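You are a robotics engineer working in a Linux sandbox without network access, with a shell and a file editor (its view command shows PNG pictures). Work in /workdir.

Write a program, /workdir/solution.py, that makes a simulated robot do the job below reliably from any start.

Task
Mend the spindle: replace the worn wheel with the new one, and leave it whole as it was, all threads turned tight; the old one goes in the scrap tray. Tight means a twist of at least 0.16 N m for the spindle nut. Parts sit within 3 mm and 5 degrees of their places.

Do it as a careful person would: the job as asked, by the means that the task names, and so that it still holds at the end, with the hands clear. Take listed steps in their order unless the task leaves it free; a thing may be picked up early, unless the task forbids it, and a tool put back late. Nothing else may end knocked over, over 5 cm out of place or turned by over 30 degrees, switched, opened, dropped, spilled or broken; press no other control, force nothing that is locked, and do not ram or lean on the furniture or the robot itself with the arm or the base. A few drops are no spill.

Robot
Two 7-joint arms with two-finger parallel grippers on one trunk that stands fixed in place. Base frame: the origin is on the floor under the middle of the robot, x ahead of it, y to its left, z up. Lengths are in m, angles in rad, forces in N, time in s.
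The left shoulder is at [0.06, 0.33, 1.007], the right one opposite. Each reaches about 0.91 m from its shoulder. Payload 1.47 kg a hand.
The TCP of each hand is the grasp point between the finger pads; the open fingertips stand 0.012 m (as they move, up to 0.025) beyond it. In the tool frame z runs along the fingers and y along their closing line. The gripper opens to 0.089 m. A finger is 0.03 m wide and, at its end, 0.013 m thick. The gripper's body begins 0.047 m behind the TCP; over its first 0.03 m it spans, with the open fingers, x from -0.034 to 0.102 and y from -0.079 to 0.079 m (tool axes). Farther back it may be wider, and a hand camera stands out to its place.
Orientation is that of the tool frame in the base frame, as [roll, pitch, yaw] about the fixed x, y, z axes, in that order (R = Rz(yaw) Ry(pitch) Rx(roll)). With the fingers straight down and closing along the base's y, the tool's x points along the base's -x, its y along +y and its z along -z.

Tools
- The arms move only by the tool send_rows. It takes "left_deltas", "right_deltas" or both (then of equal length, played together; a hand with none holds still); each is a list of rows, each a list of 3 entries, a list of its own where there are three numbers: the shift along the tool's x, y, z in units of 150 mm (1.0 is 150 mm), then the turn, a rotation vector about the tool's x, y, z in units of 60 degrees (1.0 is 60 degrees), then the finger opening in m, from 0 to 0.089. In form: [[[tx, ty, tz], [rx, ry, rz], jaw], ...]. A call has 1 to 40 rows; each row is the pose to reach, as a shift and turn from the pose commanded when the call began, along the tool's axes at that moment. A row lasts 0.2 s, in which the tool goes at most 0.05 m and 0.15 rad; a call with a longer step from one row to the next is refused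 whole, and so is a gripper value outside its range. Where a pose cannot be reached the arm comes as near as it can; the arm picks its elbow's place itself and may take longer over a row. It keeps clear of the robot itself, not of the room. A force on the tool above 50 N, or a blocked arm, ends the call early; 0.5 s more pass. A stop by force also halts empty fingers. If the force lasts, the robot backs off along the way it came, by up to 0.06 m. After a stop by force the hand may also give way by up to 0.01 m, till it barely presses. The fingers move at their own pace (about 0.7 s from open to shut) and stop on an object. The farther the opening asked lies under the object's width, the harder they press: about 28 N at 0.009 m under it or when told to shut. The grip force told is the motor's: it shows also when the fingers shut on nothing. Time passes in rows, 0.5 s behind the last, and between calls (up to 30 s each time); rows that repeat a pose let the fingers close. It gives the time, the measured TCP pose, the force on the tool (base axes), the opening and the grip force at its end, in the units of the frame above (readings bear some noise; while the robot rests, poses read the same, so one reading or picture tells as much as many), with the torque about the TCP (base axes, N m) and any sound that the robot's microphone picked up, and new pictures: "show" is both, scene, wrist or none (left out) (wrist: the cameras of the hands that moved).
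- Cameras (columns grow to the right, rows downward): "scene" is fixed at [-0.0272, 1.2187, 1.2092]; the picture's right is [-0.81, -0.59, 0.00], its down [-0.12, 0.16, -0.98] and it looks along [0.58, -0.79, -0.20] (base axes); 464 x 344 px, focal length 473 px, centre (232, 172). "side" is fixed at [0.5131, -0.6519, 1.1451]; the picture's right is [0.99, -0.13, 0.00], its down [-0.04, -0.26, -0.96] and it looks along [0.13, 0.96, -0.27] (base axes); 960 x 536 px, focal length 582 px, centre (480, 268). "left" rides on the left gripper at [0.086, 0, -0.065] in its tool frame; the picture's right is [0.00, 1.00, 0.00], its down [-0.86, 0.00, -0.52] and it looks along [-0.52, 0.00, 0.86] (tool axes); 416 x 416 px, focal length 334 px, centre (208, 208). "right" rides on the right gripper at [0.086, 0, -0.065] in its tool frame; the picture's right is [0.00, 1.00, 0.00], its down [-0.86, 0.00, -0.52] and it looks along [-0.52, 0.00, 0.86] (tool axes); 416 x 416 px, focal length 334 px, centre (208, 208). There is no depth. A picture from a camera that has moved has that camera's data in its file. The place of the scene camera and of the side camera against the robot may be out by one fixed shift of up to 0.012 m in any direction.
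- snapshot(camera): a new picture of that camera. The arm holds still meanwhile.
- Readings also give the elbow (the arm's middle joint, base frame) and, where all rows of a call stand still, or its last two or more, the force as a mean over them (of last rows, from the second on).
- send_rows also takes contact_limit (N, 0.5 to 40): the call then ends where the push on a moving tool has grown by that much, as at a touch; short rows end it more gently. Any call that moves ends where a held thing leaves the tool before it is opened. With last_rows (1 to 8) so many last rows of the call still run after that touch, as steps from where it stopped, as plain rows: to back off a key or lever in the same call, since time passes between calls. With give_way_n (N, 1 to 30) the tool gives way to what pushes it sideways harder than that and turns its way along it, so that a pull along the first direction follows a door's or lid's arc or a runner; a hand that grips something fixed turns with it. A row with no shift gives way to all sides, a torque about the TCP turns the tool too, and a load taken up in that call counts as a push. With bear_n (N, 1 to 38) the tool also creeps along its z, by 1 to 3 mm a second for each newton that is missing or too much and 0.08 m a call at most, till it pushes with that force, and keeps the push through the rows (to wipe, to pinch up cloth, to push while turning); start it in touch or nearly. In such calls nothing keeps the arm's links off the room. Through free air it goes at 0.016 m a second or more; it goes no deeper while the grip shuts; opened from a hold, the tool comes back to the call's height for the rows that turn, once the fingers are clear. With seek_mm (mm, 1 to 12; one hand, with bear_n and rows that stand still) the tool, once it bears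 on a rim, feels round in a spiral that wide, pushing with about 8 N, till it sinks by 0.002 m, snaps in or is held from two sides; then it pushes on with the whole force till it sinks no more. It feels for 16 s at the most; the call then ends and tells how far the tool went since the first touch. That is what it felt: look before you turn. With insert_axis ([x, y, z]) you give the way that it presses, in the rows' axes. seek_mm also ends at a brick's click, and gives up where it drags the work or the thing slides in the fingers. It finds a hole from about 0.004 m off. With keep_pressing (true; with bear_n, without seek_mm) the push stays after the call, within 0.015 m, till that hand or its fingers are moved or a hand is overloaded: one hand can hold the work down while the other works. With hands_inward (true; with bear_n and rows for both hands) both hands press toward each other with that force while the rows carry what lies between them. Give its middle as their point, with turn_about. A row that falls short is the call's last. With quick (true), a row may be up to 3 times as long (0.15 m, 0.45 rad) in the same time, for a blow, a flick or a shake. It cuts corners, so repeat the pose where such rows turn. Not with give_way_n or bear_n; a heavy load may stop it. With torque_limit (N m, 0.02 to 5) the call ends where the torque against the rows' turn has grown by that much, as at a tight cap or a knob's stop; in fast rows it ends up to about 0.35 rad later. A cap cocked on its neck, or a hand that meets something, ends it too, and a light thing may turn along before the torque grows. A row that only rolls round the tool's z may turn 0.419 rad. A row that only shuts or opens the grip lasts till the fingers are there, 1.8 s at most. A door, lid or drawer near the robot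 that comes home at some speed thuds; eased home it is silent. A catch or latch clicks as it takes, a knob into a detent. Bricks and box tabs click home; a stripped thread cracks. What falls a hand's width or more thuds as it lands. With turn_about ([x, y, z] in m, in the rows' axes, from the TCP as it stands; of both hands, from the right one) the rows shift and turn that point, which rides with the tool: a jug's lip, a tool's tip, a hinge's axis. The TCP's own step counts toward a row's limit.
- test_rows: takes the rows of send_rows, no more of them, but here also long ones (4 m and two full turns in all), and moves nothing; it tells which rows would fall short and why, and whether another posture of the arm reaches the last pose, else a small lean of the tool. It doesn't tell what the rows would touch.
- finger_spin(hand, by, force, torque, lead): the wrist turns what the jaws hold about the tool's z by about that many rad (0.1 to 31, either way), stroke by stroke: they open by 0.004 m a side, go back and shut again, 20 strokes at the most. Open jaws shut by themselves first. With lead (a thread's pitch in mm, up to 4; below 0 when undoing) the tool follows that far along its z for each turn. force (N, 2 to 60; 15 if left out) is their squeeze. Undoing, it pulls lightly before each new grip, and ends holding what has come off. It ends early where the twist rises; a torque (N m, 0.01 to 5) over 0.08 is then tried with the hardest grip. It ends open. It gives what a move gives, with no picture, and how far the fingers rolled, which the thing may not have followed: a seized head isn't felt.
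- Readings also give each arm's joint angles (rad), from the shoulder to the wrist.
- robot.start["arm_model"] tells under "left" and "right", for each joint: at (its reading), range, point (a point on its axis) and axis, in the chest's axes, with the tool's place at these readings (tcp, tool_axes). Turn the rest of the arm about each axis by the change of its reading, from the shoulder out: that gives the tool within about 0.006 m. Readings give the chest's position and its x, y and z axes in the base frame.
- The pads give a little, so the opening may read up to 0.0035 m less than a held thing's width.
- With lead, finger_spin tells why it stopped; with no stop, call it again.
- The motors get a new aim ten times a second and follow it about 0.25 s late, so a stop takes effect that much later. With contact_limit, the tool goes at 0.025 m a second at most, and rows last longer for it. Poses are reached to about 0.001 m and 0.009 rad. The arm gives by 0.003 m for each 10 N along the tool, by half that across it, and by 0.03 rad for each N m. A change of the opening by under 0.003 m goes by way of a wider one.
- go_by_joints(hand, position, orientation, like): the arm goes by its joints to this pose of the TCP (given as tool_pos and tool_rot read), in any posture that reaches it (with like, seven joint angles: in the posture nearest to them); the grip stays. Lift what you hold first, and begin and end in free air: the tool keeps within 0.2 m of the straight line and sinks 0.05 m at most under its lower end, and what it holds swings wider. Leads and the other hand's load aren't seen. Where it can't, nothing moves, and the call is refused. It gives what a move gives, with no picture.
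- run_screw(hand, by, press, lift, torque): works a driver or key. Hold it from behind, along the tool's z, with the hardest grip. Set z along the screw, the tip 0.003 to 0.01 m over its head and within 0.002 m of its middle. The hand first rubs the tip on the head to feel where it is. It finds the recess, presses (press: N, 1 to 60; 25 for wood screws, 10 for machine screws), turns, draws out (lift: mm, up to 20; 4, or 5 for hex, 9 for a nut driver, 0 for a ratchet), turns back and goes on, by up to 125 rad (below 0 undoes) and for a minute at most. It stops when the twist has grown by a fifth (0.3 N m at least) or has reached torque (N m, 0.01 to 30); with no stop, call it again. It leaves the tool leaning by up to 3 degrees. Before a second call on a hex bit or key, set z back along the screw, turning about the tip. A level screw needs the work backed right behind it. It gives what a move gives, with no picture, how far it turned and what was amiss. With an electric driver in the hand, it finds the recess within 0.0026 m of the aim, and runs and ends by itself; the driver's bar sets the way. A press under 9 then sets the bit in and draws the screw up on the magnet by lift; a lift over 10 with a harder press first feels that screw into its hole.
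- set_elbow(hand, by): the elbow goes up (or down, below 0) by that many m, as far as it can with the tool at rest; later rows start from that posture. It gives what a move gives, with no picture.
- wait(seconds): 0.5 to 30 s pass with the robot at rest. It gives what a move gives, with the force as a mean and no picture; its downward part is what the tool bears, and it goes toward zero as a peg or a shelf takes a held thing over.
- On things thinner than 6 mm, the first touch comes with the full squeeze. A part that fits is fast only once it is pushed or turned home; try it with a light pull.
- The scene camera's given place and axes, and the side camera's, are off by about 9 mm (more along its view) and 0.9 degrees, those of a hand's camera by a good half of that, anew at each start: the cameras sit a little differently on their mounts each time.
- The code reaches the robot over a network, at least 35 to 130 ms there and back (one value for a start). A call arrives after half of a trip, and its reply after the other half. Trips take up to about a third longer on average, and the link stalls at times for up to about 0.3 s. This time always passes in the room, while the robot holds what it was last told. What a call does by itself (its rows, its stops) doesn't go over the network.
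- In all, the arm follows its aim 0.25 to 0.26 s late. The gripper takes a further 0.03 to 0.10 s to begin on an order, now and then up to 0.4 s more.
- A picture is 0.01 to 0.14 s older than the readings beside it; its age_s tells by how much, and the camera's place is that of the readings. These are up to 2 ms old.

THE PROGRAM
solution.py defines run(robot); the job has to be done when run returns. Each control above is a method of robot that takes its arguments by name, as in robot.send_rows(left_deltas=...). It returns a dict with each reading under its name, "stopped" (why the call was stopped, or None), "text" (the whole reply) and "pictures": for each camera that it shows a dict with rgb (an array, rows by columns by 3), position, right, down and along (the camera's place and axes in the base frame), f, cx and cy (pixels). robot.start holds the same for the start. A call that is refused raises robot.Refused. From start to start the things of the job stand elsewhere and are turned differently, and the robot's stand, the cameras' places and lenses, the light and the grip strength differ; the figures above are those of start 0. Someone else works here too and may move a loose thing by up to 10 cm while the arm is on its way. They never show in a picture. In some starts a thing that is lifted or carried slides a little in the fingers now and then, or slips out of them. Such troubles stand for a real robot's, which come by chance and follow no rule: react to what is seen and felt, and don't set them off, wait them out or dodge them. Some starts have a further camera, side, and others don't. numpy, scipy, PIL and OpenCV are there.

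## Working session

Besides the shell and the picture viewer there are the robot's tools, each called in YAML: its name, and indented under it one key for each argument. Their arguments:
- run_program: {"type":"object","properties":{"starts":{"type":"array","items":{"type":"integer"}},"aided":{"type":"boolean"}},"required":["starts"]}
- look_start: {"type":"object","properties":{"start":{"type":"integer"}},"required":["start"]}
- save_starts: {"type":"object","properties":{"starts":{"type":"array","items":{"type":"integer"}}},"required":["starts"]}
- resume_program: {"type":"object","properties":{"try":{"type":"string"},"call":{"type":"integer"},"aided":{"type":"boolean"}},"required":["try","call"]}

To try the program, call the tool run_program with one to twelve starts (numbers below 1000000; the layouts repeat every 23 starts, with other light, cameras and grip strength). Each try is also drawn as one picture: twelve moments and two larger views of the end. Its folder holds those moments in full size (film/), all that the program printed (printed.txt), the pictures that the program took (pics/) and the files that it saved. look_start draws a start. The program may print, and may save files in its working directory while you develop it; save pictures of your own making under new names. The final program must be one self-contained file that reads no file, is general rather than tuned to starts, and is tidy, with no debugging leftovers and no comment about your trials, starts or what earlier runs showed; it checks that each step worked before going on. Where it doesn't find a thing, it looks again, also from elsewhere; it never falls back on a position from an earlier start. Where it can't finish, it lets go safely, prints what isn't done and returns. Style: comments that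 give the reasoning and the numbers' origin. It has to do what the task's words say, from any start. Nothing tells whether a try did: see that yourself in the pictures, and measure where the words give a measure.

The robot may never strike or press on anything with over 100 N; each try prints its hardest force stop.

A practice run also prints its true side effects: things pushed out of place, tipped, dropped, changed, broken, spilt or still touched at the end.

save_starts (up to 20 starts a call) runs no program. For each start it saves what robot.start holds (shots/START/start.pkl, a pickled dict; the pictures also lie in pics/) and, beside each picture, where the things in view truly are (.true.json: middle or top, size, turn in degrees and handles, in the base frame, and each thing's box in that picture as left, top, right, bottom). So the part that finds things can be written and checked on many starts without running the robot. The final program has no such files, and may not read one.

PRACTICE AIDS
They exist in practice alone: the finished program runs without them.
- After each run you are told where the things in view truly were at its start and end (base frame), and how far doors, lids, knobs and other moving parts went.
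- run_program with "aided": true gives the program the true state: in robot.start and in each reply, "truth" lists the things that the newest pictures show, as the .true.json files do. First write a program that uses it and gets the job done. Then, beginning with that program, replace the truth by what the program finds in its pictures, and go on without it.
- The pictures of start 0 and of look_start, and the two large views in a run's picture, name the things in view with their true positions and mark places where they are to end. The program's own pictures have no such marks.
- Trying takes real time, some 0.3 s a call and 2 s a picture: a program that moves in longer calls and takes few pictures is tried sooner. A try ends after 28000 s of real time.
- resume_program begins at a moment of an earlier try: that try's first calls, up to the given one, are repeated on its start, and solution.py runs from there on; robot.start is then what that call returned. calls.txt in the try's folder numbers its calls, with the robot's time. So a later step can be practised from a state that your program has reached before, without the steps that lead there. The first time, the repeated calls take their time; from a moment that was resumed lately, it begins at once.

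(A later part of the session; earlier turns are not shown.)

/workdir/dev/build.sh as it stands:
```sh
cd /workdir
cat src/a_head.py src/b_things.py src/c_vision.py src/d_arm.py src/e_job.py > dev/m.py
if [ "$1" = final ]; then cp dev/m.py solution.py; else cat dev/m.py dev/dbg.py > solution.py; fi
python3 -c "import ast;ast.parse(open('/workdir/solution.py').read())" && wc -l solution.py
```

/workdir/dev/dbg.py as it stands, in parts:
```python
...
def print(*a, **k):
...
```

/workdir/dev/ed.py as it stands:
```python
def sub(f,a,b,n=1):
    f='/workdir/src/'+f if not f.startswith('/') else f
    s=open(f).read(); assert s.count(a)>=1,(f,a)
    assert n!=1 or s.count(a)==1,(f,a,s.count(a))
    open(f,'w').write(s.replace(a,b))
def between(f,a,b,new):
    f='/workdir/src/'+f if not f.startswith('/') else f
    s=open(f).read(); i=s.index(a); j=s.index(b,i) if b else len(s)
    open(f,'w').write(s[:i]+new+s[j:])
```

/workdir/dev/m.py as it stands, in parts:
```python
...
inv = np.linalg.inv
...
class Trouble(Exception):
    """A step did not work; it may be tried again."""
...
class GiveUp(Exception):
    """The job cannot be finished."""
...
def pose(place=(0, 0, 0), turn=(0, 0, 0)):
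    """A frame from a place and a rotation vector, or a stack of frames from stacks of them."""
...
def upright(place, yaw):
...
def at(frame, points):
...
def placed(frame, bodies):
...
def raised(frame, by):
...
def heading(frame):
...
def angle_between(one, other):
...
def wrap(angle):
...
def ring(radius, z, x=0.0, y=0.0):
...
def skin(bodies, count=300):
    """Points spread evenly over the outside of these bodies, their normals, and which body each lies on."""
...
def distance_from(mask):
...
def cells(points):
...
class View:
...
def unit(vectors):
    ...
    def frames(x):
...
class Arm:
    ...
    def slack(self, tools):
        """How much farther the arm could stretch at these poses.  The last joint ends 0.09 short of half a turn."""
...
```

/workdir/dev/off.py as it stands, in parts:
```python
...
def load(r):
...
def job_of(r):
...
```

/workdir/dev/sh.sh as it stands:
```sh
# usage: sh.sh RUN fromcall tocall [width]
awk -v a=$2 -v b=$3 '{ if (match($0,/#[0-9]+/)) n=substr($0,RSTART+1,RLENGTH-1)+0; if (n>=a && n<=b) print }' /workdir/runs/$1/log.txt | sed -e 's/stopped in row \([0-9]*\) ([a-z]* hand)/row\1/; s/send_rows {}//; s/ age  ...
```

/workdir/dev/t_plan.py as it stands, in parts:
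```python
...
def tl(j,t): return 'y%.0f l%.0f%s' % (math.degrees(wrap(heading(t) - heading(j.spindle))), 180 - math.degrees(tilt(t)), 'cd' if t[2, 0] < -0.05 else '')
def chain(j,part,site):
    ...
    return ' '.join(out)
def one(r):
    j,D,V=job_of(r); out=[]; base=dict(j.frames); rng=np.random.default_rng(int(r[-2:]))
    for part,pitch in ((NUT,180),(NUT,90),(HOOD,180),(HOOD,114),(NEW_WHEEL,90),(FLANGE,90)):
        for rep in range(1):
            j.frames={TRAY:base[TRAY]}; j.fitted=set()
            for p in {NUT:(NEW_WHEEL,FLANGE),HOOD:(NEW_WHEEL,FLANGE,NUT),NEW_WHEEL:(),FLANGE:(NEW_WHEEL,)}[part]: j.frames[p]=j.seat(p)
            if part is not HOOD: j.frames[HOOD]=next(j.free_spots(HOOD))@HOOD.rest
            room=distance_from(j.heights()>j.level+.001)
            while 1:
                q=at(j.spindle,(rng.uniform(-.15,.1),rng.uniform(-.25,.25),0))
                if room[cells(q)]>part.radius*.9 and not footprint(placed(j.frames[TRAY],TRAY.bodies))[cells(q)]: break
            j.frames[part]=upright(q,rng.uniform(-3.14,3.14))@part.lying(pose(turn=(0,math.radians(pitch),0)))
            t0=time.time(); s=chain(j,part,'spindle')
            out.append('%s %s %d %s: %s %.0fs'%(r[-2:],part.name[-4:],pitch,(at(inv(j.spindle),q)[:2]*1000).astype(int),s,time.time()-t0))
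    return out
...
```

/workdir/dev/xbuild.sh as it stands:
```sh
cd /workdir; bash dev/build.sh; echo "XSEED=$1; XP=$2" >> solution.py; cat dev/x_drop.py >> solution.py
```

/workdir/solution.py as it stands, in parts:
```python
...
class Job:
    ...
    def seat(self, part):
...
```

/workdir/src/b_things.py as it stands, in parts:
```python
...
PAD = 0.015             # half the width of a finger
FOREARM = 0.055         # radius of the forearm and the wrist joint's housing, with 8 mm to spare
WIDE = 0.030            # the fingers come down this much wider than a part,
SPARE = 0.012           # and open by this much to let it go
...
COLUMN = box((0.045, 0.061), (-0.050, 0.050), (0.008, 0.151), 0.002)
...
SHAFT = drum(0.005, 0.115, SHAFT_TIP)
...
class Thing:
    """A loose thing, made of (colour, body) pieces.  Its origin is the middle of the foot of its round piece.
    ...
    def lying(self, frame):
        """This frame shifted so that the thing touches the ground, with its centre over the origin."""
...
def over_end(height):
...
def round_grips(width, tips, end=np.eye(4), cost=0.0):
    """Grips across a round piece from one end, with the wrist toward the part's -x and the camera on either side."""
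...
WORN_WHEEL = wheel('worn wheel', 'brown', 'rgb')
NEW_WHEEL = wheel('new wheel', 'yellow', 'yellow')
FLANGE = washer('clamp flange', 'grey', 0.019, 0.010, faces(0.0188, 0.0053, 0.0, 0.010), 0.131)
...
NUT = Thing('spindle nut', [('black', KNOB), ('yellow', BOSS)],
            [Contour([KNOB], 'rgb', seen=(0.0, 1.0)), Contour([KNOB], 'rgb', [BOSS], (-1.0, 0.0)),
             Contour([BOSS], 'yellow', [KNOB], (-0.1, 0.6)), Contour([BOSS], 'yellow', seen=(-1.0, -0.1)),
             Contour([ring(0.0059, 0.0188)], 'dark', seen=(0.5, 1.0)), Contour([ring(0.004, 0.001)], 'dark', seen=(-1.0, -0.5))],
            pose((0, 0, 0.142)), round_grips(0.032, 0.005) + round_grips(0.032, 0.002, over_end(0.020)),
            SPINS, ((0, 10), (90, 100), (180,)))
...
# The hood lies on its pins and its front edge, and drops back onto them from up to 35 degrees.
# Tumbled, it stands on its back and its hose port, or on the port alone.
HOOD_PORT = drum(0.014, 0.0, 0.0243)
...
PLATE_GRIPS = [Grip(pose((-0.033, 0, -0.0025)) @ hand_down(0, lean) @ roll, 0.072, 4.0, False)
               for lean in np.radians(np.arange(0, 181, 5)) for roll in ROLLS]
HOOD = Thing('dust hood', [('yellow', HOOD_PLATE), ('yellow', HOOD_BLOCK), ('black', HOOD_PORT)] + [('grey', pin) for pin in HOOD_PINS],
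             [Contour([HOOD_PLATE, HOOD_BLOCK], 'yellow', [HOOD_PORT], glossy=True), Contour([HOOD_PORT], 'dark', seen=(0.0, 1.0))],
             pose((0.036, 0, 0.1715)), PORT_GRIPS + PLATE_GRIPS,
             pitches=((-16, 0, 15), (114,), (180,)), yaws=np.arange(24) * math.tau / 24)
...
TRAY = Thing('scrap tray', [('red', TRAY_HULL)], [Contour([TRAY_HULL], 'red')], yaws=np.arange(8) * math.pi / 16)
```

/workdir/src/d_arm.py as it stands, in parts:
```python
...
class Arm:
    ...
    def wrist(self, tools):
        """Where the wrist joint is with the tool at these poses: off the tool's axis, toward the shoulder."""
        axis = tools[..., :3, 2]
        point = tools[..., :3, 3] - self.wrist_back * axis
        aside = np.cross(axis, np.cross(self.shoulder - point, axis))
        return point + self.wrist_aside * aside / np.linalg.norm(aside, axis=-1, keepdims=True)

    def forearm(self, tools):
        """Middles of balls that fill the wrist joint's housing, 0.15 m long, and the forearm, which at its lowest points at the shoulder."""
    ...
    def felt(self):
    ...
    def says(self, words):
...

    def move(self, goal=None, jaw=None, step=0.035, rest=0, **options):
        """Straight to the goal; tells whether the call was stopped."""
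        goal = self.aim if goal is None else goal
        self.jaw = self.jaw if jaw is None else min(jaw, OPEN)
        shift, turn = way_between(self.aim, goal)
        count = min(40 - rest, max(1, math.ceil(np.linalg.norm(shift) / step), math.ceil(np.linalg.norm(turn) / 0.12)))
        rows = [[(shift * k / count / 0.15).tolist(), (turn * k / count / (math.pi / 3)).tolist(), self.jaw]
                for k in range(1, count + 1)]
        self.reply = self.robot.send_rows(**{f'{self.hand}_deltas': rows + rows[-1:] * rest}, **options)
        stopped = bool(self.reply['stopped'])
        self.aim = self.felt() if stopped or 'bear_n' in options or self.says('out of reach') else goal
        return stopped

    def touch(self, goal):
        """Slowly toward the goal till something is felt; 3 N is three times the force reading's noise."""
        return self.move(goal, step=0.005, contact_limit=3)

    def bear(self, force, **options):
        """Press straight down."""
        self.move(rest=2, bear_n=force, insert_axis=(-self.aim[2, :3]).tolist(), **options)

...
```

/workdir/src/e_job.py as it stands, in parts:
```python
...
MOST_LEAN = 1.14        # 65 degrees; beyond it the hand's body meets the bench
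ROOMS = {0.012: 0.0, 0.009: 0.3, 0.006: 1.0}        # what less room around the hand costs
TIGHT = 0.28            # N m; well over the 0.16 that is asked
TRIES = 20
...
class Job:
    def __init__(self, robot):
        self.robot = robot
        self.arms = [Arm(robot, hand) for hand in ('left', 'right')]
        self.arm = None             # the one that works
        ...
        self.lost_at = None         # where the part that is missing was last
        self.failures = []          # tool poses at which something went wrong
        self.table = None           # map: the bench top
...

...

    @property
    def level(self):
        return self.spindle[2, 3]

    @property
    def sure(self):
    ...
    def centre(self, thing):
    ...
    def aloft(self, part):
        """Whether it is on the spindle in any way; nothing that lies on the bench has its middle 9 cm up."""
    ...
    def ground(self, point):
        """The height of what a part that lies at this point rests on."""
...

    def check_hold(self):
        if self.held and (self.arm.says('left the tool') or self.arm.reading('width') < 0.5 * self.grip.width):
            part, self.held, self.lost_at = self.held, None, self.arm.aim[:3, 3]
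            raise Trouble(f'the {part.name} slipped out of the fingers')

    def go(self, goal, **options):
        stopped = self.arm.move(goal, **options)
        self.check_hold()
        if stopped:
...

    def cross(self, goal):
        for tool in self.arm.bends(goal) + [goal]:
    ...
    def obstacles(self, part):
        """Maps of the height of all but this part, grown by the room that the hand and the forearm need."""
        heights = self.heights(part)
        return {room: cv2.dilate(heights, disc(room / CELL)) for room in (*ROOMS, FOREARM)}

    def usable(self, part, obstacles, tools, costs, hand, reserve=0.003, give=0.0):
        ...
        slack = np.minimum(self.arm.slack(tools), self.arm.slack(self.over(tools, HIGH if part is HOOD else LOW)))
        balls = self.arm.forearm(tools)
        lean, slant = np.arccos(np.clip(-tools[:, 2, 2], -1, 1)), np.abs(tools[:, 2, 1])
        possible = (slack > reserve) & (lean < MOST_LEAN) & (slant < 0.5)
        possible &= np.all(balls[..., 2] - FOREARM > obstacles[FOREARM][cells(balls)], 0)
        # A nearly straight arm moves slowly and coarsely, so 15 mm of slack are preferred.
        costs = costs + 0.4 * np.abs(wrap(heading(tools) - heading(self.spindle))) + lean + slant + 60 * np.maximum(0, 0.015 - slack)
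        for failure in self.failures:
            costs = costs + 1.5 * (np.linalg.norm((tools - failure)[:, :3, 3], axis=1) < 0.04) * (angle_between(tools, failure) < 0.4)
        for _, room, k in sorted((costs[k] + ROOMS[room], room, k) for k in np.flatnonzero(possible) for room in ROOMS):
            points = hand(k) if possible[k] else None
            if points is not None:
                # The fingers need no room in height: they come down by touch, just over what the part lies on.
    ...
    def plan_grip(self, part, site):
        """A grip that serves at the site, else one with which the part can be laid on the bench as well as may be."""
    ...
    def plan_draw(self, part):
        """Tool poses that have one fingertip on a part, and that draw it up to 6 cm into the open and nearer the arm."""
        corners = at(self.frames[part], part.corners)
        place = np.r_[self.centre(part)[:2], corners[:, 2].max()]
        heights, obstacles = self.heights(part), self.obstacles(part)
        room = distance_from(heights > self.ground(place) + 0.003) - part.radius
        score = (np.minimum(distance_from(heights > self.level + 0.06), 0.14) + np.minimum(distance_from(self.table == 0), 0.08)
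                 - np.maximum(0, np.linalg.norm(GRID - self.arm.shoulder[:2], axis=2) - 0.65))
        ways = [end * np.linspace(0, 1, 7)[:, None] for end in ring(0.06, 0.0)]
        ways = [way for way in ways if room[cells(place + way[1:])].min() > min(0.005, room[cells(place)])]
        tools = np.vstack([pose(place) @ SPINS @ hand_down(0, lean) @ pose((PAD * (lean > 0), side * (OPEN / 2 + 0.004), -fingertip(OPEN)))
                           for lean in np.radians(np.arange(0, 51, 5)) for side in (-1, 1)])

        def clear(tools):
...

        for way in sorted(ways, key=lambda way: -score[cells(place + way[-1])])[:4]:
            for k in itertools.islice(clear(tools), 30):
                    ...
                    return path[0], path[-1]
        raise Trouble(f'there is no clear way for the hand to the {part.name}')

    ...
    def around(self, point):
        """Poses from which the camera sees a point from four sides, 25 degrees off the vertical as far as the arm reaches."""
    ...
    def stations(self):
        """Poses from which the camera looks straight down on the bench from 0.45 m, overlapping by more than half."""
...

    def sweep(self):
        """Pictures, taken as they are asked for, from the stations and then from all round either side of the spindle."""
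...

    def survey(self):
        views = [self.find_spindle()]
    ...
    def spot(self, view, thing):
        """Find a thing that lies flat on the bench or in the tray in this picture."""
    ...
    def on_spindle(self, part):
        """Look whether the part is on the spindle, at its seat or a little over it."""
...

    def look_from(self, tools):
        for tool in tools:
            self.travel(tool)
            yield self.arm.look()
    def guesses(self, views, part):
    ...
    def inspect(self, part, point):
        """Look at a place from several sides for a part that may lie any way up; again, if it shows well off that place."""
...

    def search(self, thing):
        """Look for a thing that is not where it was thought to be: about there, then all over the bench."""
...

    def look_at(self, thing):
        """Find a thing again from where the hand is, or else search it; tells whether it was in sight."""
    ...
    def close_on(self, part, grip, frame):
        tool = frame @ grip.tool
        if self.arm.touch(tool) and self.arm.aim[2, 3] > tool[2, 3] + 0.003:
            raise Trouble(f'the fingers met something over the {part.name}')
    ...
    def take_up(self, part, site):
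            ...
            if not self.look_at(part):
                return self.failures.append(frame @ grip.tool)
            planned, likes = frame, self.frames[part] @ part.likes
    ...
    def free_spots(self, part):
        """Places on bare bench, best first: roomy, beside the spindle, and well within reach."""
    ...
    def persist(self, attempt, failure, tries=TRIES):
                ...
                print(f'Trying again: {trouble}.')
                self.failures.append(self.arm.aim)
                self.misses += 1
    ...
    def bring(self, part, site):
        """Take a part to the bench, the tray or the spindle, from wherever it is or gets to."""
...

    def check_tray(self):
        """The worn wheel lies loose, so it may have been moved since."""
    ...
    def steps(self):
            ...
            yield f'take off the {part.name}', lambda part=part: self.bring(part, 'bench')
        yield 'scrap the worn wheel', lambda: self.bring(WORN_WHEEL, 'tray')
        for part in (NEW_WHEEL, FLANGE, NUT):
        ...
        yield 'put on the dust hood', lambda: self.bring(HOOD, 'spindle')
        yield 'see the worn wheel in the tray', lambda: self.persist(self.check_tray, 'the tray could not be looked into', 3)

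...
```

```bash
cd /workdir/dev && python3 - <<'E'
from ed import *
sub('d_arm.py','''        """Where the wrist joint is with the tool at these poses: off the tool's axis, toward the shoulder."""
        axis = tools[..., :3, 2]
        point = tools[..., :3, 3] - self.wrist_back * axis
        aside = np.cross(axis, np.cross(self.shoulder - point, axis))
        return point + self.wrist_aside * aside / np.linalg.norm(aside, axis=-1, keepdims=True)
''','''        """Where the wrist joint is with the tool at these poses: off the tool's axis, toward the shoulder, yet never over the axis."""
        axis = tools[..., :3, 2]
        point = tools[..., :3, 3] - self.wrist_back * axis
        toward = np.minimum(unit(self.shoulder - point), (1, 1, 0.2))
        return point + self.wrist_aside * unit(np.cross(axis, np.cross(toward, axis)))
''')
sub('b_things.py',"FOREARM = 0.055         # radius of the forearm and the wrist joint's housing, with 8 mm to spare\n","")
sub('e_job.py',"TIGHT = 0.28 ","ARM_ROOMS = {0.070: 1.0, 0.055: math.inf}           # and round the axis of the forearm, whose radius is 47 mm\nTIGHT = 0.28 ")
sub('e_job.py',"(*ROOMS, FOREARM)","(*ROOMS, *ARM_ROOMS)")
between('e_job.py',"        balls = self.arm.forearm(tools)\n","        for _, room, k in sorted(",'''        lean, slant = np.arccos(np.clip(-tools[:, 2, 2], -1, 1)), np.abs(tools[:, 2, 1])
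        # A nearly straight arm moves slowly and coarsely, so 15 mm of slack are preferred.
        costs = costs + 0.4 * np.abs(wrap(heading(tools) - heading(self.spindle))) + lean + slant + 60 * np.maximum(0, 0.015 - slack)
        balls = self.arm.forearm(tools)
        for room, cost in ARM_ROOMS.items():
            costs[np.any(balls[..., 2] - room < obstacles[room][cells(balls)], 0)] += cost
        for failure, cost in self.failures:
            costs[(np.linalg.norm((tools - failure)[:, :3, 3], axis=1) < 0.04) & (angle_between(tools, failure) < 0.4)] += cost
        possible = (slack > reserve) & (lean < MOST_LEAN) & (slant < 0.5) & np.isfinite(costs)
''')
sub('e_job.py',"# tool poses at which something went wrong","# tool poses at which something went wrong, and what it costs to go there again")
sub('e_job.py',"return self.failures.append(frame @ grip.tool)","return self.failures.append((frame @ grip.tool, AGAIN))")
sub('e_job.py',"self.failures.append(self.arm.aim)","self.failures.append((self.arm.aim, math.inf if self.arm.leant else AGAIN))")
sub('e_job.py',"TIGHT = 0.28 ","AGAIN = 1.5             # what it costs to go again where something went wrong\nTIGHT = 0.28 ")
sub('d_arm.py',"    def move(self, goal=None",'''    @property
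    def leant(self):
        return self.says('leant on')

    def move(self, goal=None''')
sub('e_job.py','''    def check_hold(self):
''','''    def check(self):
''')
sub('e_job.py',"check_hold()","check()",n=0)
sub('e_job.py',"""slipped out of the fingers')
""","""slipped out of the fingers')
        if self.arm.leant:
            raise Trouble('the arm has met something')
""")
sub('e_job.py','''    def cross(self, goal):''','''    def touch(self, goal):
        """Slowly toward the goal; tells whether something was felt.  3 N is three times the force reading's noise."""
        touched = self.arm.move(goal, step=0.005, contact_limit=3)
        self.check()
        return touched

    def cross(self, goal):''')
between('d_arm.py',"    def touch(self, goal):","    def bear(","")
sub('e_job.py',"self.arm.touch(","self.touch(",n=0)
sub('e_job.py',"        touched = self.touch(raised(tool, -doubt - 0.005))\n        self.check()\n        if not touched or","        if not self.touch(raised(tool, -doubt - 0.005)) or")
sub('e_job.py',"        self.touch(raised(tool, -0.004))\n        self.check()\n","        self.touch(raised(tool, -0.004))\n")
sub('/workdir/dev/x_drop.py',"check_hold","check")
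E
bash build.sh; bash sh.sh 026_start6 0 600 170 | grep -n "XDROP\|recognise\|grip None\|draw_out" | head -20
```

```text
1735 solution.py
98:XDROP hood [ 19. 66.5 245. ]
101: #270 recognise hood True 4 [0.3, 0.44, 0.91, 0.26, 0.19, 0.26] (([ 7.8, 239.9, 25.3]), 'err [-1.1 -0.4 -1.6] true [0.713, 0.49, 0.766] tilt 142/141.1', 'bench')
102: #290 recognise hood True 4 [0.91, 0.26, 0.23, 0.18, 0.43, 0.22] (([ 8.4, 240. , 25.2]), 'err [-0.5 -0.3 -1.7] true [0.713, 0.49, 0.766] tilt 142/140.5', 'bench')
104: grip None
105: #295 recognise hood True 1 [0.88] (([ 7.8, 239.9, 24.4]), 'err [-1.1 -0.3 -2.5] true [0.713, 0.49, 0.766] tilt 142/141.1', 'bench')
106:#295 draw_out ['hood']
109: grip None
110: #305 recognise hood True 1 [0.96] (([ 7.6, 239. , 23.7]), 'err [-1.2 -1.2 -3.2] true [0.713, 0.49, 0.766] tilt 142/141.7', 'bench')
111:#305 draw_out ['hood']
114: grip None
115: #315 recognise hood True 1 [0.92] (([ 6.8, 240.5, 23. ]), 'err [-2.1 0.3 -3.9] true [0.713, 0.49, 0.766] tilt 142/141.6', 'bench')
116:#315 draw_out ['hood']
119: grip None
120: #325 recognise hood True 1 [0.97] (([ 7.4, 239.2, 23. ]), 'err [-1.5 -1.1 -4. ] true [0.713, 0.49, 0.766] tilt 142/142.0', 'bench')
121:#325 draw_out ['hood']
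124: grip None
125: #335 recognise hood True 1 [0.97] (([ 7.6, 237.8, 24.1]), 'err [-1.3 -2.4 -2.8] true [0.713, 0.49, 0.766] tilt 142/142.8', 'bench')
126:#335 draw_out ['hood']
129: grip None
130: #345 recognise hood True 1 [0.98] (([ 6.9, 240.7, 23.4]), 'err [-2. 0.4 -3.5] true [0.713, 0.49, 0.766] tilt 142/141.6', 'bench')
```

```bash
cd /workdir/dev && python3 off.py 026_start6 1.0 3 262 265 268 270 295 305; cat > tmp_a.py <<'E'
from off import *
D,V=load('026_start6')
F=[f for f in D['fits'] if f[1]=='dust hood' and f[-1]>0.85 and V[f[0]].call in range(255,300)]
for f in F: print(V[f[0]].call, Rotation.from_matrix(f[6][:3,:3]).as_euler('xyz',degrees=True), f[6][2,:3], at(f[6],HOOD.corners)[:,2].min()-D['spindle'][2,3], [round(1000*(at(f[6],b)[:,2].min()-D['spindle'][2,3]),1) for b in HOOD.bodies])
print([v.call for v in V if 250<v.call<300])
E
python3 tmp_a.py
```

```text
274 [-141.65  -10.21 -169.22] [ 0.18 -0.61 -0.77] -0.001569132391696093 [np.float64(-1.6), np.float64(-1.0), np.float64(-0.2), np.float64(68.1), np.float64(20.5)]
295 [-142.09   -9.31 -169.05] [ 0.16 -0.61 -0.78] -0.002134222516252393 [np.float64(-1.9), np.float64(-2.1), np.float64(-1.5), np.float64(66.7), np.float64(19.4)]
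[254, 260, 266, 270, 274, 280, 286, 290, 295]
```

View /workdir/v/a.png

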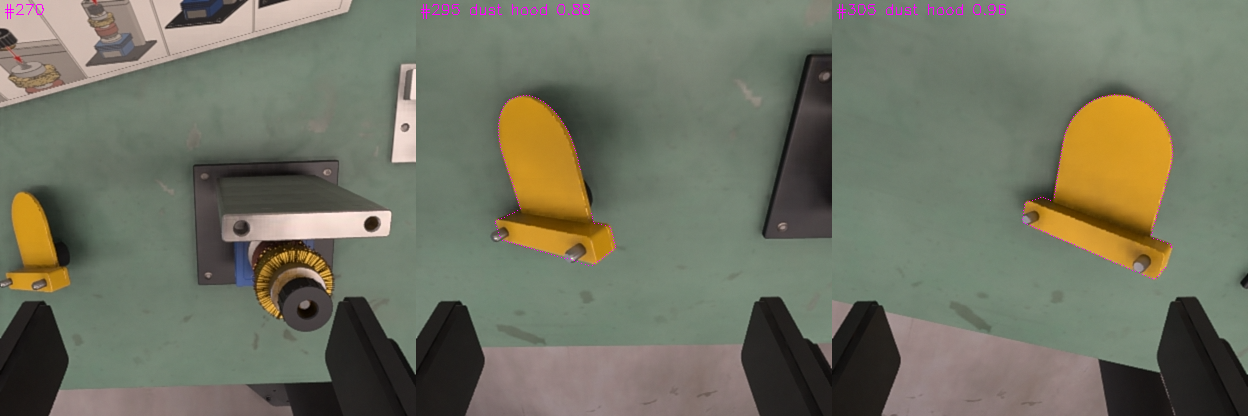

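```bash
cd /workdir && grep -h "recognise dust hood True" runs/*/log.txt | grep -o "tilt [0-9]*/" | sort | uniq -c | sort -k1 -n -r | head; ls dev; sed -n 1,30p dev/drops.py; python3 - <<'E'
import sys; sys.path.insert(0,'/workdir/dev')
from m import *
# static rests of the hood for a few centres of mass
vols=[ConvexHull(b).volume for b in HOOD.bodies]; cs=[b.mean(0) for b in HOOD.bodies]
cs[0]=np.array([-0.0256,0,-0.0025])
print(np.array(vols)*1e6)
for dens in ((1,1,1,1,1),(1,1,.5,1,1),(1,1,1,6,6),(1,1,.3,3,3)):
    w=np.array(vols)*dens; c=(w[:,None]*cs).sum(0)/w.sum()
    H=ConvexHull(HOOD.corners); out=set()
    for s,e in zip(H.simplices,H.equations):
        p=c-(e[:3]@c+e[3])*e[:3]; T=H.points[s]
        b=np.linalg.lstsq(np.vstack([T.T,np.ones(3)]),np.r_[p,1],rcond=None)[0]
        if b.min()>-1e-6: out.add((round(math.degrees(math.acos(np.clip(-e[2],-1,1)))),tuple((-e[:3]).round(2).tolist()),round(-1000*(e[:3]@c+e[3]),1)))
    print((c*1000).round(1),sorted(out))
E
```

```text
     21 tilt 142/
     15 tilt 17/
      4 tilt 114/
arm_model0.pkl
ba0.py
base.py
build.sh
dbg.py
drops.py
e1.py
e10.py
e2.py
e3.py
e4.py
e5.py
e6.py
e7.py
e8.py
e9.py
ed.py
fit_hood.py
fit_hood2.py
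fit_hood3.py
fit_hood4.py
fk.py
kin.py
last.sh
lg.sh
m.py
off.py
sh.sh
sheet.py
stats.py
sum.sh
t1.py
t_a.py
t_drop.py
t_ev.py
t_hh.py
t_hold.py
t_plan.py
t_reg.py
t_tune.py
tmp_a.py
tmp_b.py
vis.py
x_drop.py
xbuild.sh
from off import *
import functools
@functools.lru_cache(None)
def cached(r): return load(r)
def drops():
    out=[]
    for f in sorted(glob.glob('/workdir/runs/022_*/drops.pkl')):
        r=f.split('/')[3]
        for d in pickle.load(open(f,'rb')):
            d['run']=r; out.append(d)
    return out
def crop(v,p,half=55,sc=2.4,gain=1.6):
    c=np.clip(v.project(np.array(p)),half,416-half).astype(int)
    im=np.clip(255*(v.rgb/255)**(1/gain),0,255).astype(np.uint8)[c[1]-half:c[1]+half,c[0]-half:c[0]+half]
    return cv2.resize(im,None,fx=sc,fy=sc,interpolation=cv2.INTER_CUBIC)
if __name__=='__main__':
    ims=[]
    for d in drops():
        if d['name']!=sys.argv[1] or d['truth']['centre'][2]<.7: continue
        D,V=cached(d['run'])
        for k in list(range(*d['near']))[:2]:
            im=crop(V[k],d['truth']['centre'],int(sys.argv[2]),130/int(sys.argv[2])); cv2.putText(im,'%s t%s'%(d['run'][-2:],d['truth']['tilt']),(3,14),0,0.5,(255,0,255),1); ims.append(im)
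    save(ims,cols=6)
[24.73986442 32.24901277 14.86681897  0.25283706  0.25283706]
[-1.1  0.  -3.2] [(16, (0.28, -0.0, 0.96), np.float64(21.1)), (90, (-1.0, 0.0, 0.0), np.float64(26.1)), (90, (0.26, -0.96, -0.0), np.float64(45.1)), (90, (0.26, 0.96, -0.0), np.float64(45.1)), (90, (1.0, -0.1, 0.0), np.float64(70.6)), (90, (1.0, 0.1, 0.0), np.float64(70.6)), (114, (-0.91, -0.0, -0.41), np.float64(25.0)), (142, (0.16, -0.59, -0.79), np.float64(30.1)), (142, (0.16, 0.59, -0.79), np.float64(30.1)), (146, (-0.43, -0.36, -0.83), np.float64(31.0)), (146, (-0.43, 0.36, -0.83), np.float64(31.0)), (148, (-0.33, -0.41, -0.85), np.float64(31.0)), (148, (-0.33, 0.41, -0.85), np.float64(31.0)), (148, (0.25, -0.47, -0.84), np.float64(30.4)), (148, (0.25, 0.47, -0.84), np.float64(30.4)), (149, (-0.24, -0.45, -0.86), np.float64(31.0)), (149, (-0.24, 0.45, -0.86), np.float64(31.0)), (151, (0.31, -0.37, -0.88), np.float64(30.5)), (151, (0.31, 0.37, -0.88), np.float64(30.5)), (154, (0.34, -0.28, -0.9), np.float64(30.4)), (154, (0.34, 0.28, -0.9), np.float64(30.4)), (180, (-0.0, 0.0, -1.0), np.float64(27.5))]
[-1.2  0.  -4.9] [(16, (0.28, -0.0, 0.96), np.float64(19.4)), (90, (-1.0, 0.0, 0.0), np.float64(26.2)), (90, (0.26, -0.96, -0.0), np.float64(45.1)), (90, (0.26, 0.96, -0.0), np.float64(45.1)), (114, (-0.91, -0.0, -0.41), np.float64(25.8)), (142, (0.16, -0.59, -0.79), np.float64(31.4)), (142, (0.16, 0.59, -0.79), np.float64(31.4)), (148, (-0.33, -0.41, -0.85), np.float64(32.6)), (148, (-0.33, 0.41, -0.85), np.float64(32.6)), (149, (-0.24, -0.45, -0.86), np.float64(32.5)), (149, (-0.24, 0.45, -0.86), np.float64(32.5)), (151, (0.31, -0.37, -0.88), np.float64(32.0)), (151, (0.31, 0.37, -0.88), np.float64(32.0)), (154, (0.34, -0.28, -0.9), np.float64(32.0)), (154, (0.34, 0.28, -0.9), np.float64(32.0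)), (155, (0.37, -0.2, -0.91), np.float64(31.9)), (155, (0.37, 0.2, -0.91), np.float64(31.9)), (180, (-0.0, 0.0, -1.0), np.float64(29.2))]
[-0.4  0.  -3.9] [(16, (0.28, -0.0, 0.96), np.float64(20.6)), (90, (-1.0, 0.0, 0.0), np.float64(25.4)), (90, (0.26, -0.96, -0.0), np.float64(45.3)), (90, (0.26, 0.96, -0.0), np.float64(45.3)), (90, (1.0, -0.1, 0.0), np.float64(71.2)), (90, (1.0, 0.1, 0.0), np.float64(71.2)), (114, (-0.91, -0.0, -0.41), np.float64(24.7)), (142, (0.16, -0.59, -0.79), np.float64(30.7)), (142, (0.16, 0.59, -0.79), np.float64(30.7)), (148, (-0.33, -0.41, -0.85), np.float64(31.5)), (148, (-0.33, 0.41, -0.85), np.float64(31.5)), (149, (-0.24, -0.45, -0.86), np.float64(31.5)), (149, (-0.24, 0.45, -0.86), np.float64(31.5)), (149, (-0.15, -0.5, -0.86), np.float64(31.4)), (149, (-0.15, 0.5, -0.86), np.float64(31.4)), (151, (0.31, -0.37, -0.88), np.float64(31.3)), (151, (0.31, 0.37, -0.88), np.float64(31.3)), (154, (0.34, -0.28, -0.9), np.float64(31.3)), (154, (0.34, 0.28, -0.9), np.float64(31.3)), (180, (-0.0, 0.0, -1.0), np.float64(28.2))]
[-0.9  0.  -6.1] [(16, (0.28, -0.0, 0.96), np.float64(18.4)), (90, (-1.0, 0.0, 0.0), np.float64(25.9)), (90, (0.26, -0.96, -0.0), np.float64(45.2)), (90, (0.26, 0.96, -0.0), np.float64(45.2)), (114, (-0.91, -0.0, -0.41), np.float64(26.0)), (142, (0.16, -0.59, -0.79), np.float64(32.4)), (142, (0.16, 0.59, -0.79), np.float64(32.4)), (148, (-0.33, -0.41, -0.85), np.float64(33.5)), (148, (-0.33, 0.41, -0.85), np.float64(33.5)), (149, (-0.24, -0.45, -0.86), np.float64(33.4)), (149, (-0.24, 0.45, -0.86), np.float64(33.4)), (151, (0.31, -0.37, -0.88), np.float64(33.0)), (151, (0.31, 0.37, -0.88), np.float64(33.0)), (154, (0.34, -0.28, -0.9), np.float64(33.1)), (154, (0.34, 0.28, -0.9), np.float64(33.1)), (155, (0.37, -0.2, -0.91), np.float64(33.0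)), (155, (0.37, 0.2, -0.91), np.float64(33.0)), (156, (0.38, -0.12, -0.92), np.float64(33.0)), (156, (0.38, 0.12, -0.92), np.float64(33.0)), (180, (-0.0, 0.0, -1.0), np.float64(30.4))]
```

```bash
cd /workdir/dev && python3 - <<'E'
from ed import *
sub('b_things.py','''# Tumbled, it stands on its back and its hose port, or on the port alone.''','''# Tumbled, it stands on its back and its hose port, on the port alone, or on the port and one side.''')
sub('b_things.py','''HOOD = Thing(''','''# Lying on one side it is held across its block, 25 mm toward the upper end, and stood on its port.
BLOCK_GRIPS = [grip._replace(firm=False) for yaw in (-math.pi / 2, math.pi / 2)
               for grip in round_grips(0.016, 0.002, upright((0.017, 0, 0), yaw) @ pose((-0.025, 0, 0)) @ over_end(-0.0047), 5.0)]
HOOD = Thing(''')
sub('b_things.py','PORT_GRIPS + PLATE_GRIPS,','PORT_GRIPS + PLATE_GRIPS + BLOCK_GRIPS,')
sub('e_job.py','''        corners = at(self.frames[part], part.corners)
        place = np.r_[self.centre(part)[:2], corners[:, 2].max()]
        heights, obstacles = self.heights(part), self.obstacles(part)
        room = distance_from(heights > self.ground(place) + 0.003) - part.radius
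''','''        corners, centre = at(self.frames[part], part.corners), self.centre(part)
        top = corners[corners[:, 2] > corners[:, 2].max() - 0.002]
        # Pressed on the near half of its top, it takes less reach, and trails behind the finger.
        place = (top.mean(0) + top[np.linalg.norm(top - self.arm.shoulder, axis=1).argmin()]) / 2
        heights, obstacles = self.heights(part), self.obstacles(part)
        room = distance_from(heights > self.ground(centre) + 0.003) - part.radius
''')
sub('e_job.py','''room[cells(place + way[1:])].min() > min(0.005, room[cells(place)])]''','''room[cells(centre + way[1:])].min() > min(0.005, room[cells(centre)])]''')
sub('e_job.py','''-score[cells(place + way[-1])]''','''-score[cells(centre + way[-1])]''')
sub('e_job.py','''for lean in np.radians(np.arange(0, 51, 5)) for side''','''for lean in np.radians(np.arange(0, 61, 5)) for side''')
E
bash build.sh
cat > t_13.py <<'E'
from t_plan import *
def info(j,t):
    b=j.arm.forearm(t[None])[:,0]; S=np.vstack([skin([x],2000)[0] for x in placed(j.spindle,[COLUMN,SHAFT])])
    d=np.linalg.norm(b[:,None]-S,axis=2).min()
    return '%s slack %.0f clear %.0f'%(tl(j,t),j.arm.slack(t)*1000,d*1000)
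def one(a):
    r,dx,dy=a
    j,D,V=job_of(r); base=dict(j.frames); j.frames={TRAY:base[TRAY],NEW_WHEEL:pose((dx,dy,0))@base[NEW_WHEEL]}; j.fitted=set()
    for p in (HOOD,NUT,FLANGE): j.frames[p]=next(j.free_spots(p))@p.rest
    out='%s %.0f %.0f: '%(r[-2:],dx*1000,dy*1000); t0=time.time()
    for n in range(4):
        p=j.plan_grip(NEW_WHEEL,'spindle')
        if p: out+='grip '+info(j,p[1]@p[0].tool); break
        try: a,b=j.plan_draw(NEW_WHEEL)
        except Trouble: out+='NOWAY'; break
        out+='draw %s by %s; '%(info(j,a),((b-a)[:2,3]*1000).round()); j.frames[NEW_WHEEL]=b@inv(a)@j.frames[NEW_WHEEL]
    return out+' %.0fs'%(time.time()-t0)
if __name__=='__main__':
    cv2.setNumThreads(1)
    A=[('026_start13',0,0),('023_start13',0,0),('026_start5',0,0),('024_start51',0,0)]+[('026_start13',0.05*math.cos(a),0.05*math.sin(a)) for a in np.arange(8)*math.pi/4]+[('026_start13',x,y) for x,y in ((.003,-.003),(-.003,-.003),(.01,-.01),(.02,0),(0,-.02))]
    with mp.Pool(2) as p:
        for o in p.imap(one,A): print(o)
E
OMP_NUM_THREADS=1 python3 t_13.py
```

```text
1740 solution.py
13 0 0: draw y13 l60 slack 16 clear 86 by [-23.  55.]; grip y4 l50 slack 20 clear 126 3s
13 0 0: draw y13 l60 slack 16 clear 86 by [-23.  55.]; grip y6 l45 slack 19 clear 116 4s
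t5 0 0: grip y45 l45 slack 16 clear 155 0s
51 0 0: grip y59 l40 slack 14 clear 128 0s
13 50 0: NOWAY 0s
13 35 35: grip y16 l65 slack 6 clear 73 0s
13 0 50: grip y12 l50 slack 16 clear 93 0s
13 -35 35: draw y49 l25 slack 32 clear 82 by [-33.  50.]; grip y36 l20 slack 36 clear 102 5s
13 -50 0: NOWAY 7s
13 -35 -35: draw y73 l30 slack 18 clear 83 by [-23. -55.]; draw y45 l20 slack 38 clear 99 by [-33. -50.]; grip y52 l15 slack 48 clear 113 12s
13 -0 -50: draw y49 l30 slack 14 clear 66 by [-33. -50.]; grip y68 l25 slack 20 clear 88 2s
13 35 -35: NOWAY 0s
13 3 -3: draw y13 l60 slack 14 clear 82 by [-23.  55.]; grip y4 l50 slack 18 clear 123 2s
13 -3 -3: draw y13 l55 slack 15 clear 79 by [-23.  55.]; grip y4 l50 slack 23 clear 125 3s
13 10 -10: NOWAY 2s
13 20 0: draw y17 l60 slack 6 clear 69 by [-23.  55.]; grip y16 l45 slack 18 clear 86 1s
13 0 -20: NOWAY 4s
```

```bash
cd /workdir/dev && python3 - <<'E'
from ed import *
sub('e_job.py','''        ways = [end * np.linspace(0, 1, 7)[:, None] for end in ring(0.06, 0.0)]
''','''        ways = [end * np.linspace(0, 1, 7)[:, None] for length in (0.06, 0.03) for end in ring(length, 0.0)[::2]]
''')
between('e_job.py',"        for way in sorted(ways, key=lambda way","        raise Trouble(f'there is no clear way",'''        starts = tools[list(itertools.islice(clear(tools), 100))[::4]]
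        for way, start in itertools.product(sorted(ways, key=lambda way: -score[cells(centre + way[-1])])[:12], starts):
            path = pose(way) @ start
            if len(list(clear(path))) == len(path):
                return path[0], path[-1]
''')
sub('e_job.py','''for lean in np.radians(np.arange(0, 61, 5)) for side''','''for lean in np.radians(np.arange(0, 66, 5)) for side''')
sub('e_job.py','(top.mean(0) + top[np.linalg.norm(top - self.arm.shoulder, axis=1).argmin()]) / 2','0.4 * top.mean(0) + 0.6 * top[np.linalg.norm(top - self.arm.shoulder, axis=1).argmin()]')
E
bash build.sh; OMP_NUM_THREADS=1 python3 t_13.py
```

```text
1740 solution.py
13 0 0: draw y13 l55 slack 15 clear 82 by [-23.  55.]; grip y4 l50 slack 20 clear 126 2s
13 0 0: draw y13 l55 slack 14 clear 82 by [-23.  55.]; grip y6 l45 slack 19 clear 116 3s
t5 0 0: grip y45 l45 slack 16 clear 155 0s
51 0 0: grip y59 l40 slack 14 clear 128 0s
13 50 0: NOWAY 0s
13 35 35: grip y16 l65 slack 6 clear 73 0s
13 0 50: grip y12 l50 slack 16 clear 94 0s
13 -35 35: draw y29 l30 slack 25 clear 92 by [-42.  42.]; grip y-12 l50 slack 19 clear 198 4s
13 -50 0: NOWAY 5s
13 -35 -35: draw y73 l30 slack 21 clear 84 by [-23. -55.]; draw y61 l20 slack 23 clear 104 by [-42. -42.]; grip y24 l10 slack 38 clear 116 10s
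13 -0 -50: draw y53 l30 slack 13 clear 68 by [-11. -28.]; grip y68 l30 slack 16 clear 79 1s
13 35 -35: NOWAY 0s
13 3 -3: draw y13 l55 slack 13 clear 78 by [-23.  55.]; grip y4 l50 slack 18 clear 123 2s
13 -3 -3: draw y13 l55 slack 18 clear 80 by [-23.  55.]; grip y4 l50 slack 23 clear 125 2s
13 10 -10: draw y9 l65 slack 5 clear 92 by [-23.  55.]; grip y4 l55 slack 17 clear 121 1s
13 20 0: draw y21 l65 slack 21 clear 66 by [-23.  55.]; grip y16 l45 slack 18 clear 86 1s
13 0 -20: NOWAY 2s
```

```bash
cd /workdir/dev && python3 - <<'E'
from ed import *
between('e_job.py',"    def sweep(self):","    def survey(self):",'''    def rounds(self):
        """Sets of poses that each show the bench anew: the stations, and all round either side of the spindle."""
        return [self.stations()] + [self.around(at(self.spindle, (-0.03, y, 0))) for y in (0.2, -0.2)]

    def sweep(self):
        return self.look_from(itertools.chain(*self.rounds()))

''')
sub('e_job.py','''    def look_from(self, tools):
''','''    def look_from(self, tools):
        """Pictures from these poses, taken as they are asked for."""
''')
between('e_job.py',"    def search(self, thing):","    def look_at(self, thing):",'''    def likely_places(self, part):
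        """Where the missing part was last, then wherever something like it shows on the bench."""
        yield self.lost_at
        places = []
        for tools in self.rounds():
            for guess in self.guesses(self.look_from(tools), part):
                place = at(guess, part.centre)
                if all(np.linalg.norm(place - other) > 0.05 for other in places):
                    places.append(place)
                    yield place

    def search(self, thing):
        """Look, twice over, for a thing that is not where it was thought to be.  What has left the bench is out of reach."""
        if thing in self.frames:
            self.lost_at = self.centre(thing)
        self.frames.pop(thing, None)
        self.fitted.discard(thing)
        for _ in range(2):
            if thing is TRAY:
                found = any(self.spot(view, TRAY) for view in self.sweep())
            else:
                found = (np.linalg.norm((self.lost_at - self.spindle[:3, 3])[:2]) < 0.06 and self.on_spindle(thing)
                         or any(self.inspect(thing, place) for place in self.likely_places(thing)))
            if found:
                return
        raise GiveUp(f'the {thing.name} is nowhere to be seen')

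''')
sub('e_job.py','''    def check_tray(self):''','''    def scrap(self):
        """If the worn wheel gets lost on its way, the spindle can still be mended; the last step looks for it again."""
        try:
            self.bring(WORN_WHEEL, 'tray')
        except GiveUp:
            if self.held or WORN_WHEEL in self.frames and self.aloft(WORN_WHEEL):
                raise

    def check_tray(self):''')
sub('e_job.py',"yield 'scrap the worn wheel', lambda: self.bring(WORN_WHEEL, 'tray')","yield 'take off the worn wheel', self.scrap")
sub('e_job.py',"yield 'see the worn wheel in the tray',","yield 'leave the worn wheel in the tray',")
sub('/workdir/dev/t_plan.py',"((NUT,180),(NUT,90),(HOOD,180),(HOOD,114),(NEW_WHEEL,90),(FLANGE,90))","CASES")
sub('/workdir/dev/t_plan.py',"def one(r):","CASES=((HOOD,180),(HOOD,114),(HOOD,90),(HOOD,(-142,-9.5)),(HOOD,(142,-9.5)),(HOOD,(90,-15)),(NUT,180),(NUT,90))\ndef one(r):")
sub('/workdir/dev/t_plan.py',"part.lying(pose(turn=(0,math.radians(pitch),0)))","part.lying(pose(turn=Rotation.from_euler('xy',pitch if type(pitch) is tuple else (0,pitch),degrees=True).as_rotvec()))")
sub('/workdir/dev/t_plan.py',"'%s %s %d %s: %s %.0fs'","'%s %s %s %s: %s %.0fs'")
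E
bash build.sh; ls ../runs | grep 022 | tr '\n' ' '; OMP_NUM_THREADS=1 timeout 550 python3 t_plan.py $(ls ../runs | grep 022_ | sed 's/.*start//' | head -4)
```

```text
1755 solution.py
022_start23 022_start24 022_start25 022_start26 022_start28 022_start29 022_start30 022_start34 022_start36 022_start38 022_start39 022_start40 23 hood 180 [ 13 176]: [w72 y-107 l5cd > t114 y-76 l61] [w72 y-76 l34cd > t15 y-4 l65] [w28 y-66 l19 > seat y-60 l5] 5s
23 hood 114 [ 62 219]: [w72 y5 l59 > t15 y92 l40cd] [w28 y-25 l23 > seat y60 l10] 3s
23 hood 90 [ 61 220]: [w72 y48 l15 > t114 y-76 l9cd] [w72 y-76 l34cd > t15 y-4 l65] [w28 y-66 l19 > seat y-60 l5] 3s
23 hood (-142, -9.5) [ -91 -169]: [w16 y-85 l34cd > t180 y2 l5] [w72 y-88 l5cd > t114 y-76 l61] [w72 y-76 l34cd > t15 y-4 l65] [w28 y-66 l19 > seat y-60 l5] 5s
23 hood (142, -9.5) [-20 151]: [w16 y84 l39cd > t180 y-2 l0] [w72 y88 l5cd > t114 y-76 l61] [w72 y-76 l34cd > t15 y-4 l65] [w28 y-66 l19 > seat y-60 l5] 4s
23 hood (90, -15) [-97 233]: [w28 y161 l52cd > t16 y1 l35] [w28 y82 l19 > seat y-60 l5] 1s
23  nut 180 [ 45 -91]: draw [w32 y61 l50 > t100 y-152 l30cd] [w32 y28 l15cd > t10 y0 l65] [w32 y0 l0 > seat y0 l0] 23s
23  nut 90 [  28 -103]: draw [w32 y-24 l6 > t90 y24 l5] [w32 y24 l15cd > t10 y0 l65] [w32 y0 l0 > seat y0 l0] 11s
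24 hood 180 [ 35 160]: [w16 y-13 l0 > t180 y-2 l0] [w72 y88 l5cd > t114 y-92 l61] [w72 y-92 l34cd > t15 y-8 l65] [w28 y-71 l23 > seat y-60 l10] 6s
24 hood 114 [-47 221]: [w72 y11 l59 > t15 y88 l40cd] [w28 y-27 l27 > seat y60 l15] 3s
24 hood 90 [-139  -83]: [w72 y-44 l25cd > t0 y-12 l65] [w28 y-75 l23 > seat y-60 l10] 1s
24 hood (-142, -9.5) [-129  -17]: [w16 y81 l39 > t180 y-2 l0] [w72 y88 l5cd > t114 y-92 l61] [w72 y-92 l34cd > t15 y-8 l65] [w28 y-71 l23 > seat y-60 l10] 6s
24 hood (142, -9.5) [-73 190]: [w16 y23 l25cd > t180 y-2 l15] [w72 y88 l5cd > t114 y-92 l61] [w72 y-92 l34cd > t15 y-8 l65] [w28 y-71 l23 > seat y-60 l10] 6s
24 hood (90, -15) [ -83 -148]: [w16 y-1 l56 > t180 y78 l35cd] [w72 y-12 l5cd > t114 y-92 l61] [w72 y-92 l34cd > t15 y-8 l65] [w28 y-71 l23 > seat y-60 l10] 7s
24  nut 180 [ -24 -145]: [w32 y-2 l50 > t100 y108 l30cd] [w32 y-72 l15cd > t10 y0 l65] [w32 y0 l0 > seat y0 l0] 7s
24  nut 90 [ 53 -94]: draw [w32 y-60 l8 > t90 y20 l0] [w32 y20 l15cd > t10 y0 l65] [w32 y0 l0 > seat y0 l0] 10s
25 hood 180 [-149 -153]: [w72 y-3 l20 > t114 y88 l46cd] [w72 y-92 l34cd > t15 y-8 l65] [w28 y-71 l23 > seat y-60 l10] 6s
25 hood 114 [-93 133]: [w72 y150 l49cd > t0 y-12 l65] [w28 y-75 l23 > seat y-60 l10] 2s
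25 hood 90 [-61 142]: [w72 y-127 l25cd > t0 y-12 l65] [w28 y-75 l23 > seat y-60 l10] 4s
25 hood (-142, -9.5) [-131 -100]: [w16 y62 l39 > t180 y-2 l0] [w72 y88 l5cd > t114 y-92 l61] [w72 y-92 l34cd > t15 y-8 l65] [w28 y-71 l23 > seat y-60 l10] 8s
25 hood (142, -9.5) [-130  213]: [w16 y-83 l25cd > t180 y-2 l15] [w72 y88 l5cd > t114 y-92 l61] [w72 y-92 l34cd > t15 y-8 l65] [w28 y-71 l23 > seat y-60 l10] 7s
25 hood (90, -15) [   3 -147]: draw [w16 y-40 l42 > t180 y98 l50cd] [w72 y8 l5cd > t114 y-92 l61] [w72 y-92 l34cd > t15 y-8 l65] [w28 y-71 l23 > seat y-60 l10] 9s
25  nut 180 [-88 168]: [w32 y24 l50 > t100 y96 l30cd] [w32 y-84 l15cd > t10 y0 l65] [w32 y0 l0 > seat y0 l0] 9s
25  nut 90 [-109  222]: draw draw [w32 y51 l0 > t90 y20 l0] [w32 y20 l15cd > t10 y0 l65] [w32 y0 l0 > seat y0 l0] 28s
26 hood 180 [-133  106]: [w72 y-67 l20 > t114 y92 l46cd] [w72 y-88 l34cd > t15 y-4 l65] [w28 y-66 l19 > seat y-60 l5] 6s
26 hood 114 [-64 231]: [w72 y7 l1 > t114 y-76 l1] [w72 y-76 l34cd > t15 y-4 l65] [w28 y-66 l19 > seat y-60 l5] 4s
26 hood 90 [-12 174]: [w72 y-59 l10cd > t15 y-4 l65] [w28 y-66 l19 > seat y-60 l5] 1s
26 hood (-142, -9.5) [ 82 225]: [w16 y-25 l39 > t180 y-2 l0] [w72 y88 l5cd > t114 y-76 l61] [w72 y-76 l34cd > t15 y-4 l65] [w28 y-66 l19 > seat y-60 l5] 5s
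26 hood (142, -9.5) [-133   63]: [w16 y-34 l39 > t180 y2 l0] [w72 y-88 l5cd > t114 y-76 l61] [w72 y-76 l34cd > t15 y-4 l65] [w28 y-66 l19 > seat y-60 l5] 6s
26 hood (90, -15) [-80 136]: [w16 y-30 l42 > t180 y102 l50cd] [w72 y12 l5cd > t114 y-76 l61] [w72 y-76 l34cd > t15 y-4 l65] [w28 y-66 l19 > seat y-60 l5] 5s
26  nut 180 [-91 119]: [w32 y2 l50 > t100 y-152 l30cd] [w32 y28 l15cd > t10 y0 l65] [w32 y0 l0 > seat y0 l0] 9s
26  nut 90 [99 58]: draw draw draw draw draw LOOP 28s
```

```bash
cd /workdir && grep -h "^XSEED" runs/026_start6/solution.py; cd dev; cat > tmp_a.py <<'E'
from t_plan import *
j,D,V=job_of('022_start26'); base=dict(j.frames)
for seed in range(2):
    j.frames={TRAY:base[TRAY]}; j.fitted=set()
    for p in (NEW_WHEEL,FLANGE): j.frames[p]=j.seat(p)
    j.frames[HOOD]=next(j.free_spots(HOOD))@HOOD.rest
    print('hood',at(inv(j.spindle),j.centre(HOOD)))
    j.frames[NUT]=upright(at(j.spindle,(.099,.058,0)),seed*1.5)@NUT.rests[1][0]
    for n in range(6):
        p=j.plan_grip(NUT,'spindle')
        if p: print('grip'); break
        a,b=j.plan_draw(NUT); j.frames[NUT]=b@inv(a)@j.frames[NUT]; print(tl(j,a),at(inv(j.spindle),j.centre(NUT))*1000)
E
OMP_NUM_THREADS=1 python3 tmp_a.py
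```

```text
XSEED=1; XP={'dust hood':0.12,'spindle nut':0.1}
hood [-0.03  0.2   0.02]
y-52 l60 [ 99.13 118.    16.  ]
y12 l15 [ 56.8  160.52  16.  ]
grip
hood [-0.03  0.2   0.02]
y-52 l55 [ 99.13 118.    16.  ]
y8 l15 [ 56.8  160.52  16.  ]
y-0 l10 [ 56.87 190.52  16.  ]
y-16 l5 [ 56.94 220.52  16.  ]
y-0 l10 [ 56.87 190.52  16.  ]
y-16 l5 [ 56.94 220.52  16.  ]
```

```bash
cd /workdir/dev && python3 - <<'E'
from ed import *
sub('e_job.py','''        score = (np.minimum(distance_from(heights > self.level + 0.06), 0.14) + np.minimum(distance_from(self.table == 0), 0.08)
                 - np.maximum(0,''','''        # The hand needs 0.14 m from what is tall and 0.05 m from what is low, and stands upright within 0.65 m of the shoulder.
        score = (np.minimum(distance_from(heights > self.level + 0.06), 0.14) + 2 * np.minimum(room, 0.05)
                 + np.minimum(distance_from(self.table == 0), 0.08) - np.maximum(0,''')
E
bash build.sh; OMP_NUM_THREADS=1 python3 tmp_a.py; OMP_NUM_THREADS=1 python3 t_13.py | cut -c1-150; bash xbuild.sh 1 "{'dust hood':0.12,'spindle nut':0.1}"
```

```text
1756 solution.py
hood [-0.03  0.2   0.02]
y-52 l60 [ 99.13 118.    16.  ]
y12 l15 [ 76.3  173.48  16.  ]
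grip
hood [-0.03  0.2   0.02]
y-52 l55 [ 99.13 118.    16.  ]
y8 l15 [ 76.3  173.48  16.  ]
y-0 l15 [ 87.84 201.17  16.  ]
y-0 l15 [ 87.91 231.17  16.  ]
y-0 l15 [ 87.84 201.17  16.  ]
y-0 l15 [ 87.91 231.17  16.  ]
13 0 0: draw y13 l65 slack 22 clear 95 by [ 0. 60.]; grip y16 l45 slack 14 clear 89 3s
13 0 0: draw y13 l65 slack 22 clear 94 by [ 0. 60.]; grip y18 l45 slack 17 clear 84 2s
t5 0 0: grip y45 l45 slack 16 clear 155 0s
51 0 0: grip y59 l40 slack 14 clear 128 0s
13 50 0: NOWAY 0s
13 35 35: grip y16 l65 slack 6 clear 73 0s
13 0 50: grip y12 l50 slack 16 clear 93 0s
13 -35 35: draw y17 l45 slack 36 clear 109 by [ 0. 60.]; grip y28 l30 slack 25 clear 101 4s
13 -50 0: NOWAY 4s
13 -35 -35: draw y73 l30 slack 21 clear 84 by [-23. -55.]; draw y45 l20 slack 41 clear 101 by [  0. -30.]; grip y60 l20 slack 32 clear 98 8s
13 -0 -50: draw y53 l30 slack 13 clear 67 by [-11. -28.]; grip y68 l30 slack 16 clear 79 1s
13 35 -35: NOWAY 0s
13 3 -3: draw y17 l55 slack 22 clear 70 by [ 0. 60.]; grip y16 l50 slack 19 clear 87 2s
13 -3 -3: NOWAY 2s
13 10 -10: draw y13 l60 slack 12 clear 74 by [ 0. 30.]; grip y4 l60 slack 4 clear 98 1s
13 20 0: draw y21 l65 slack 21 clear 66 by [-23.  55.]; grip y16 l45 slack 18 clear 86 1s
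13 0 -20: NOWAY 2s
1756 solution.py
```

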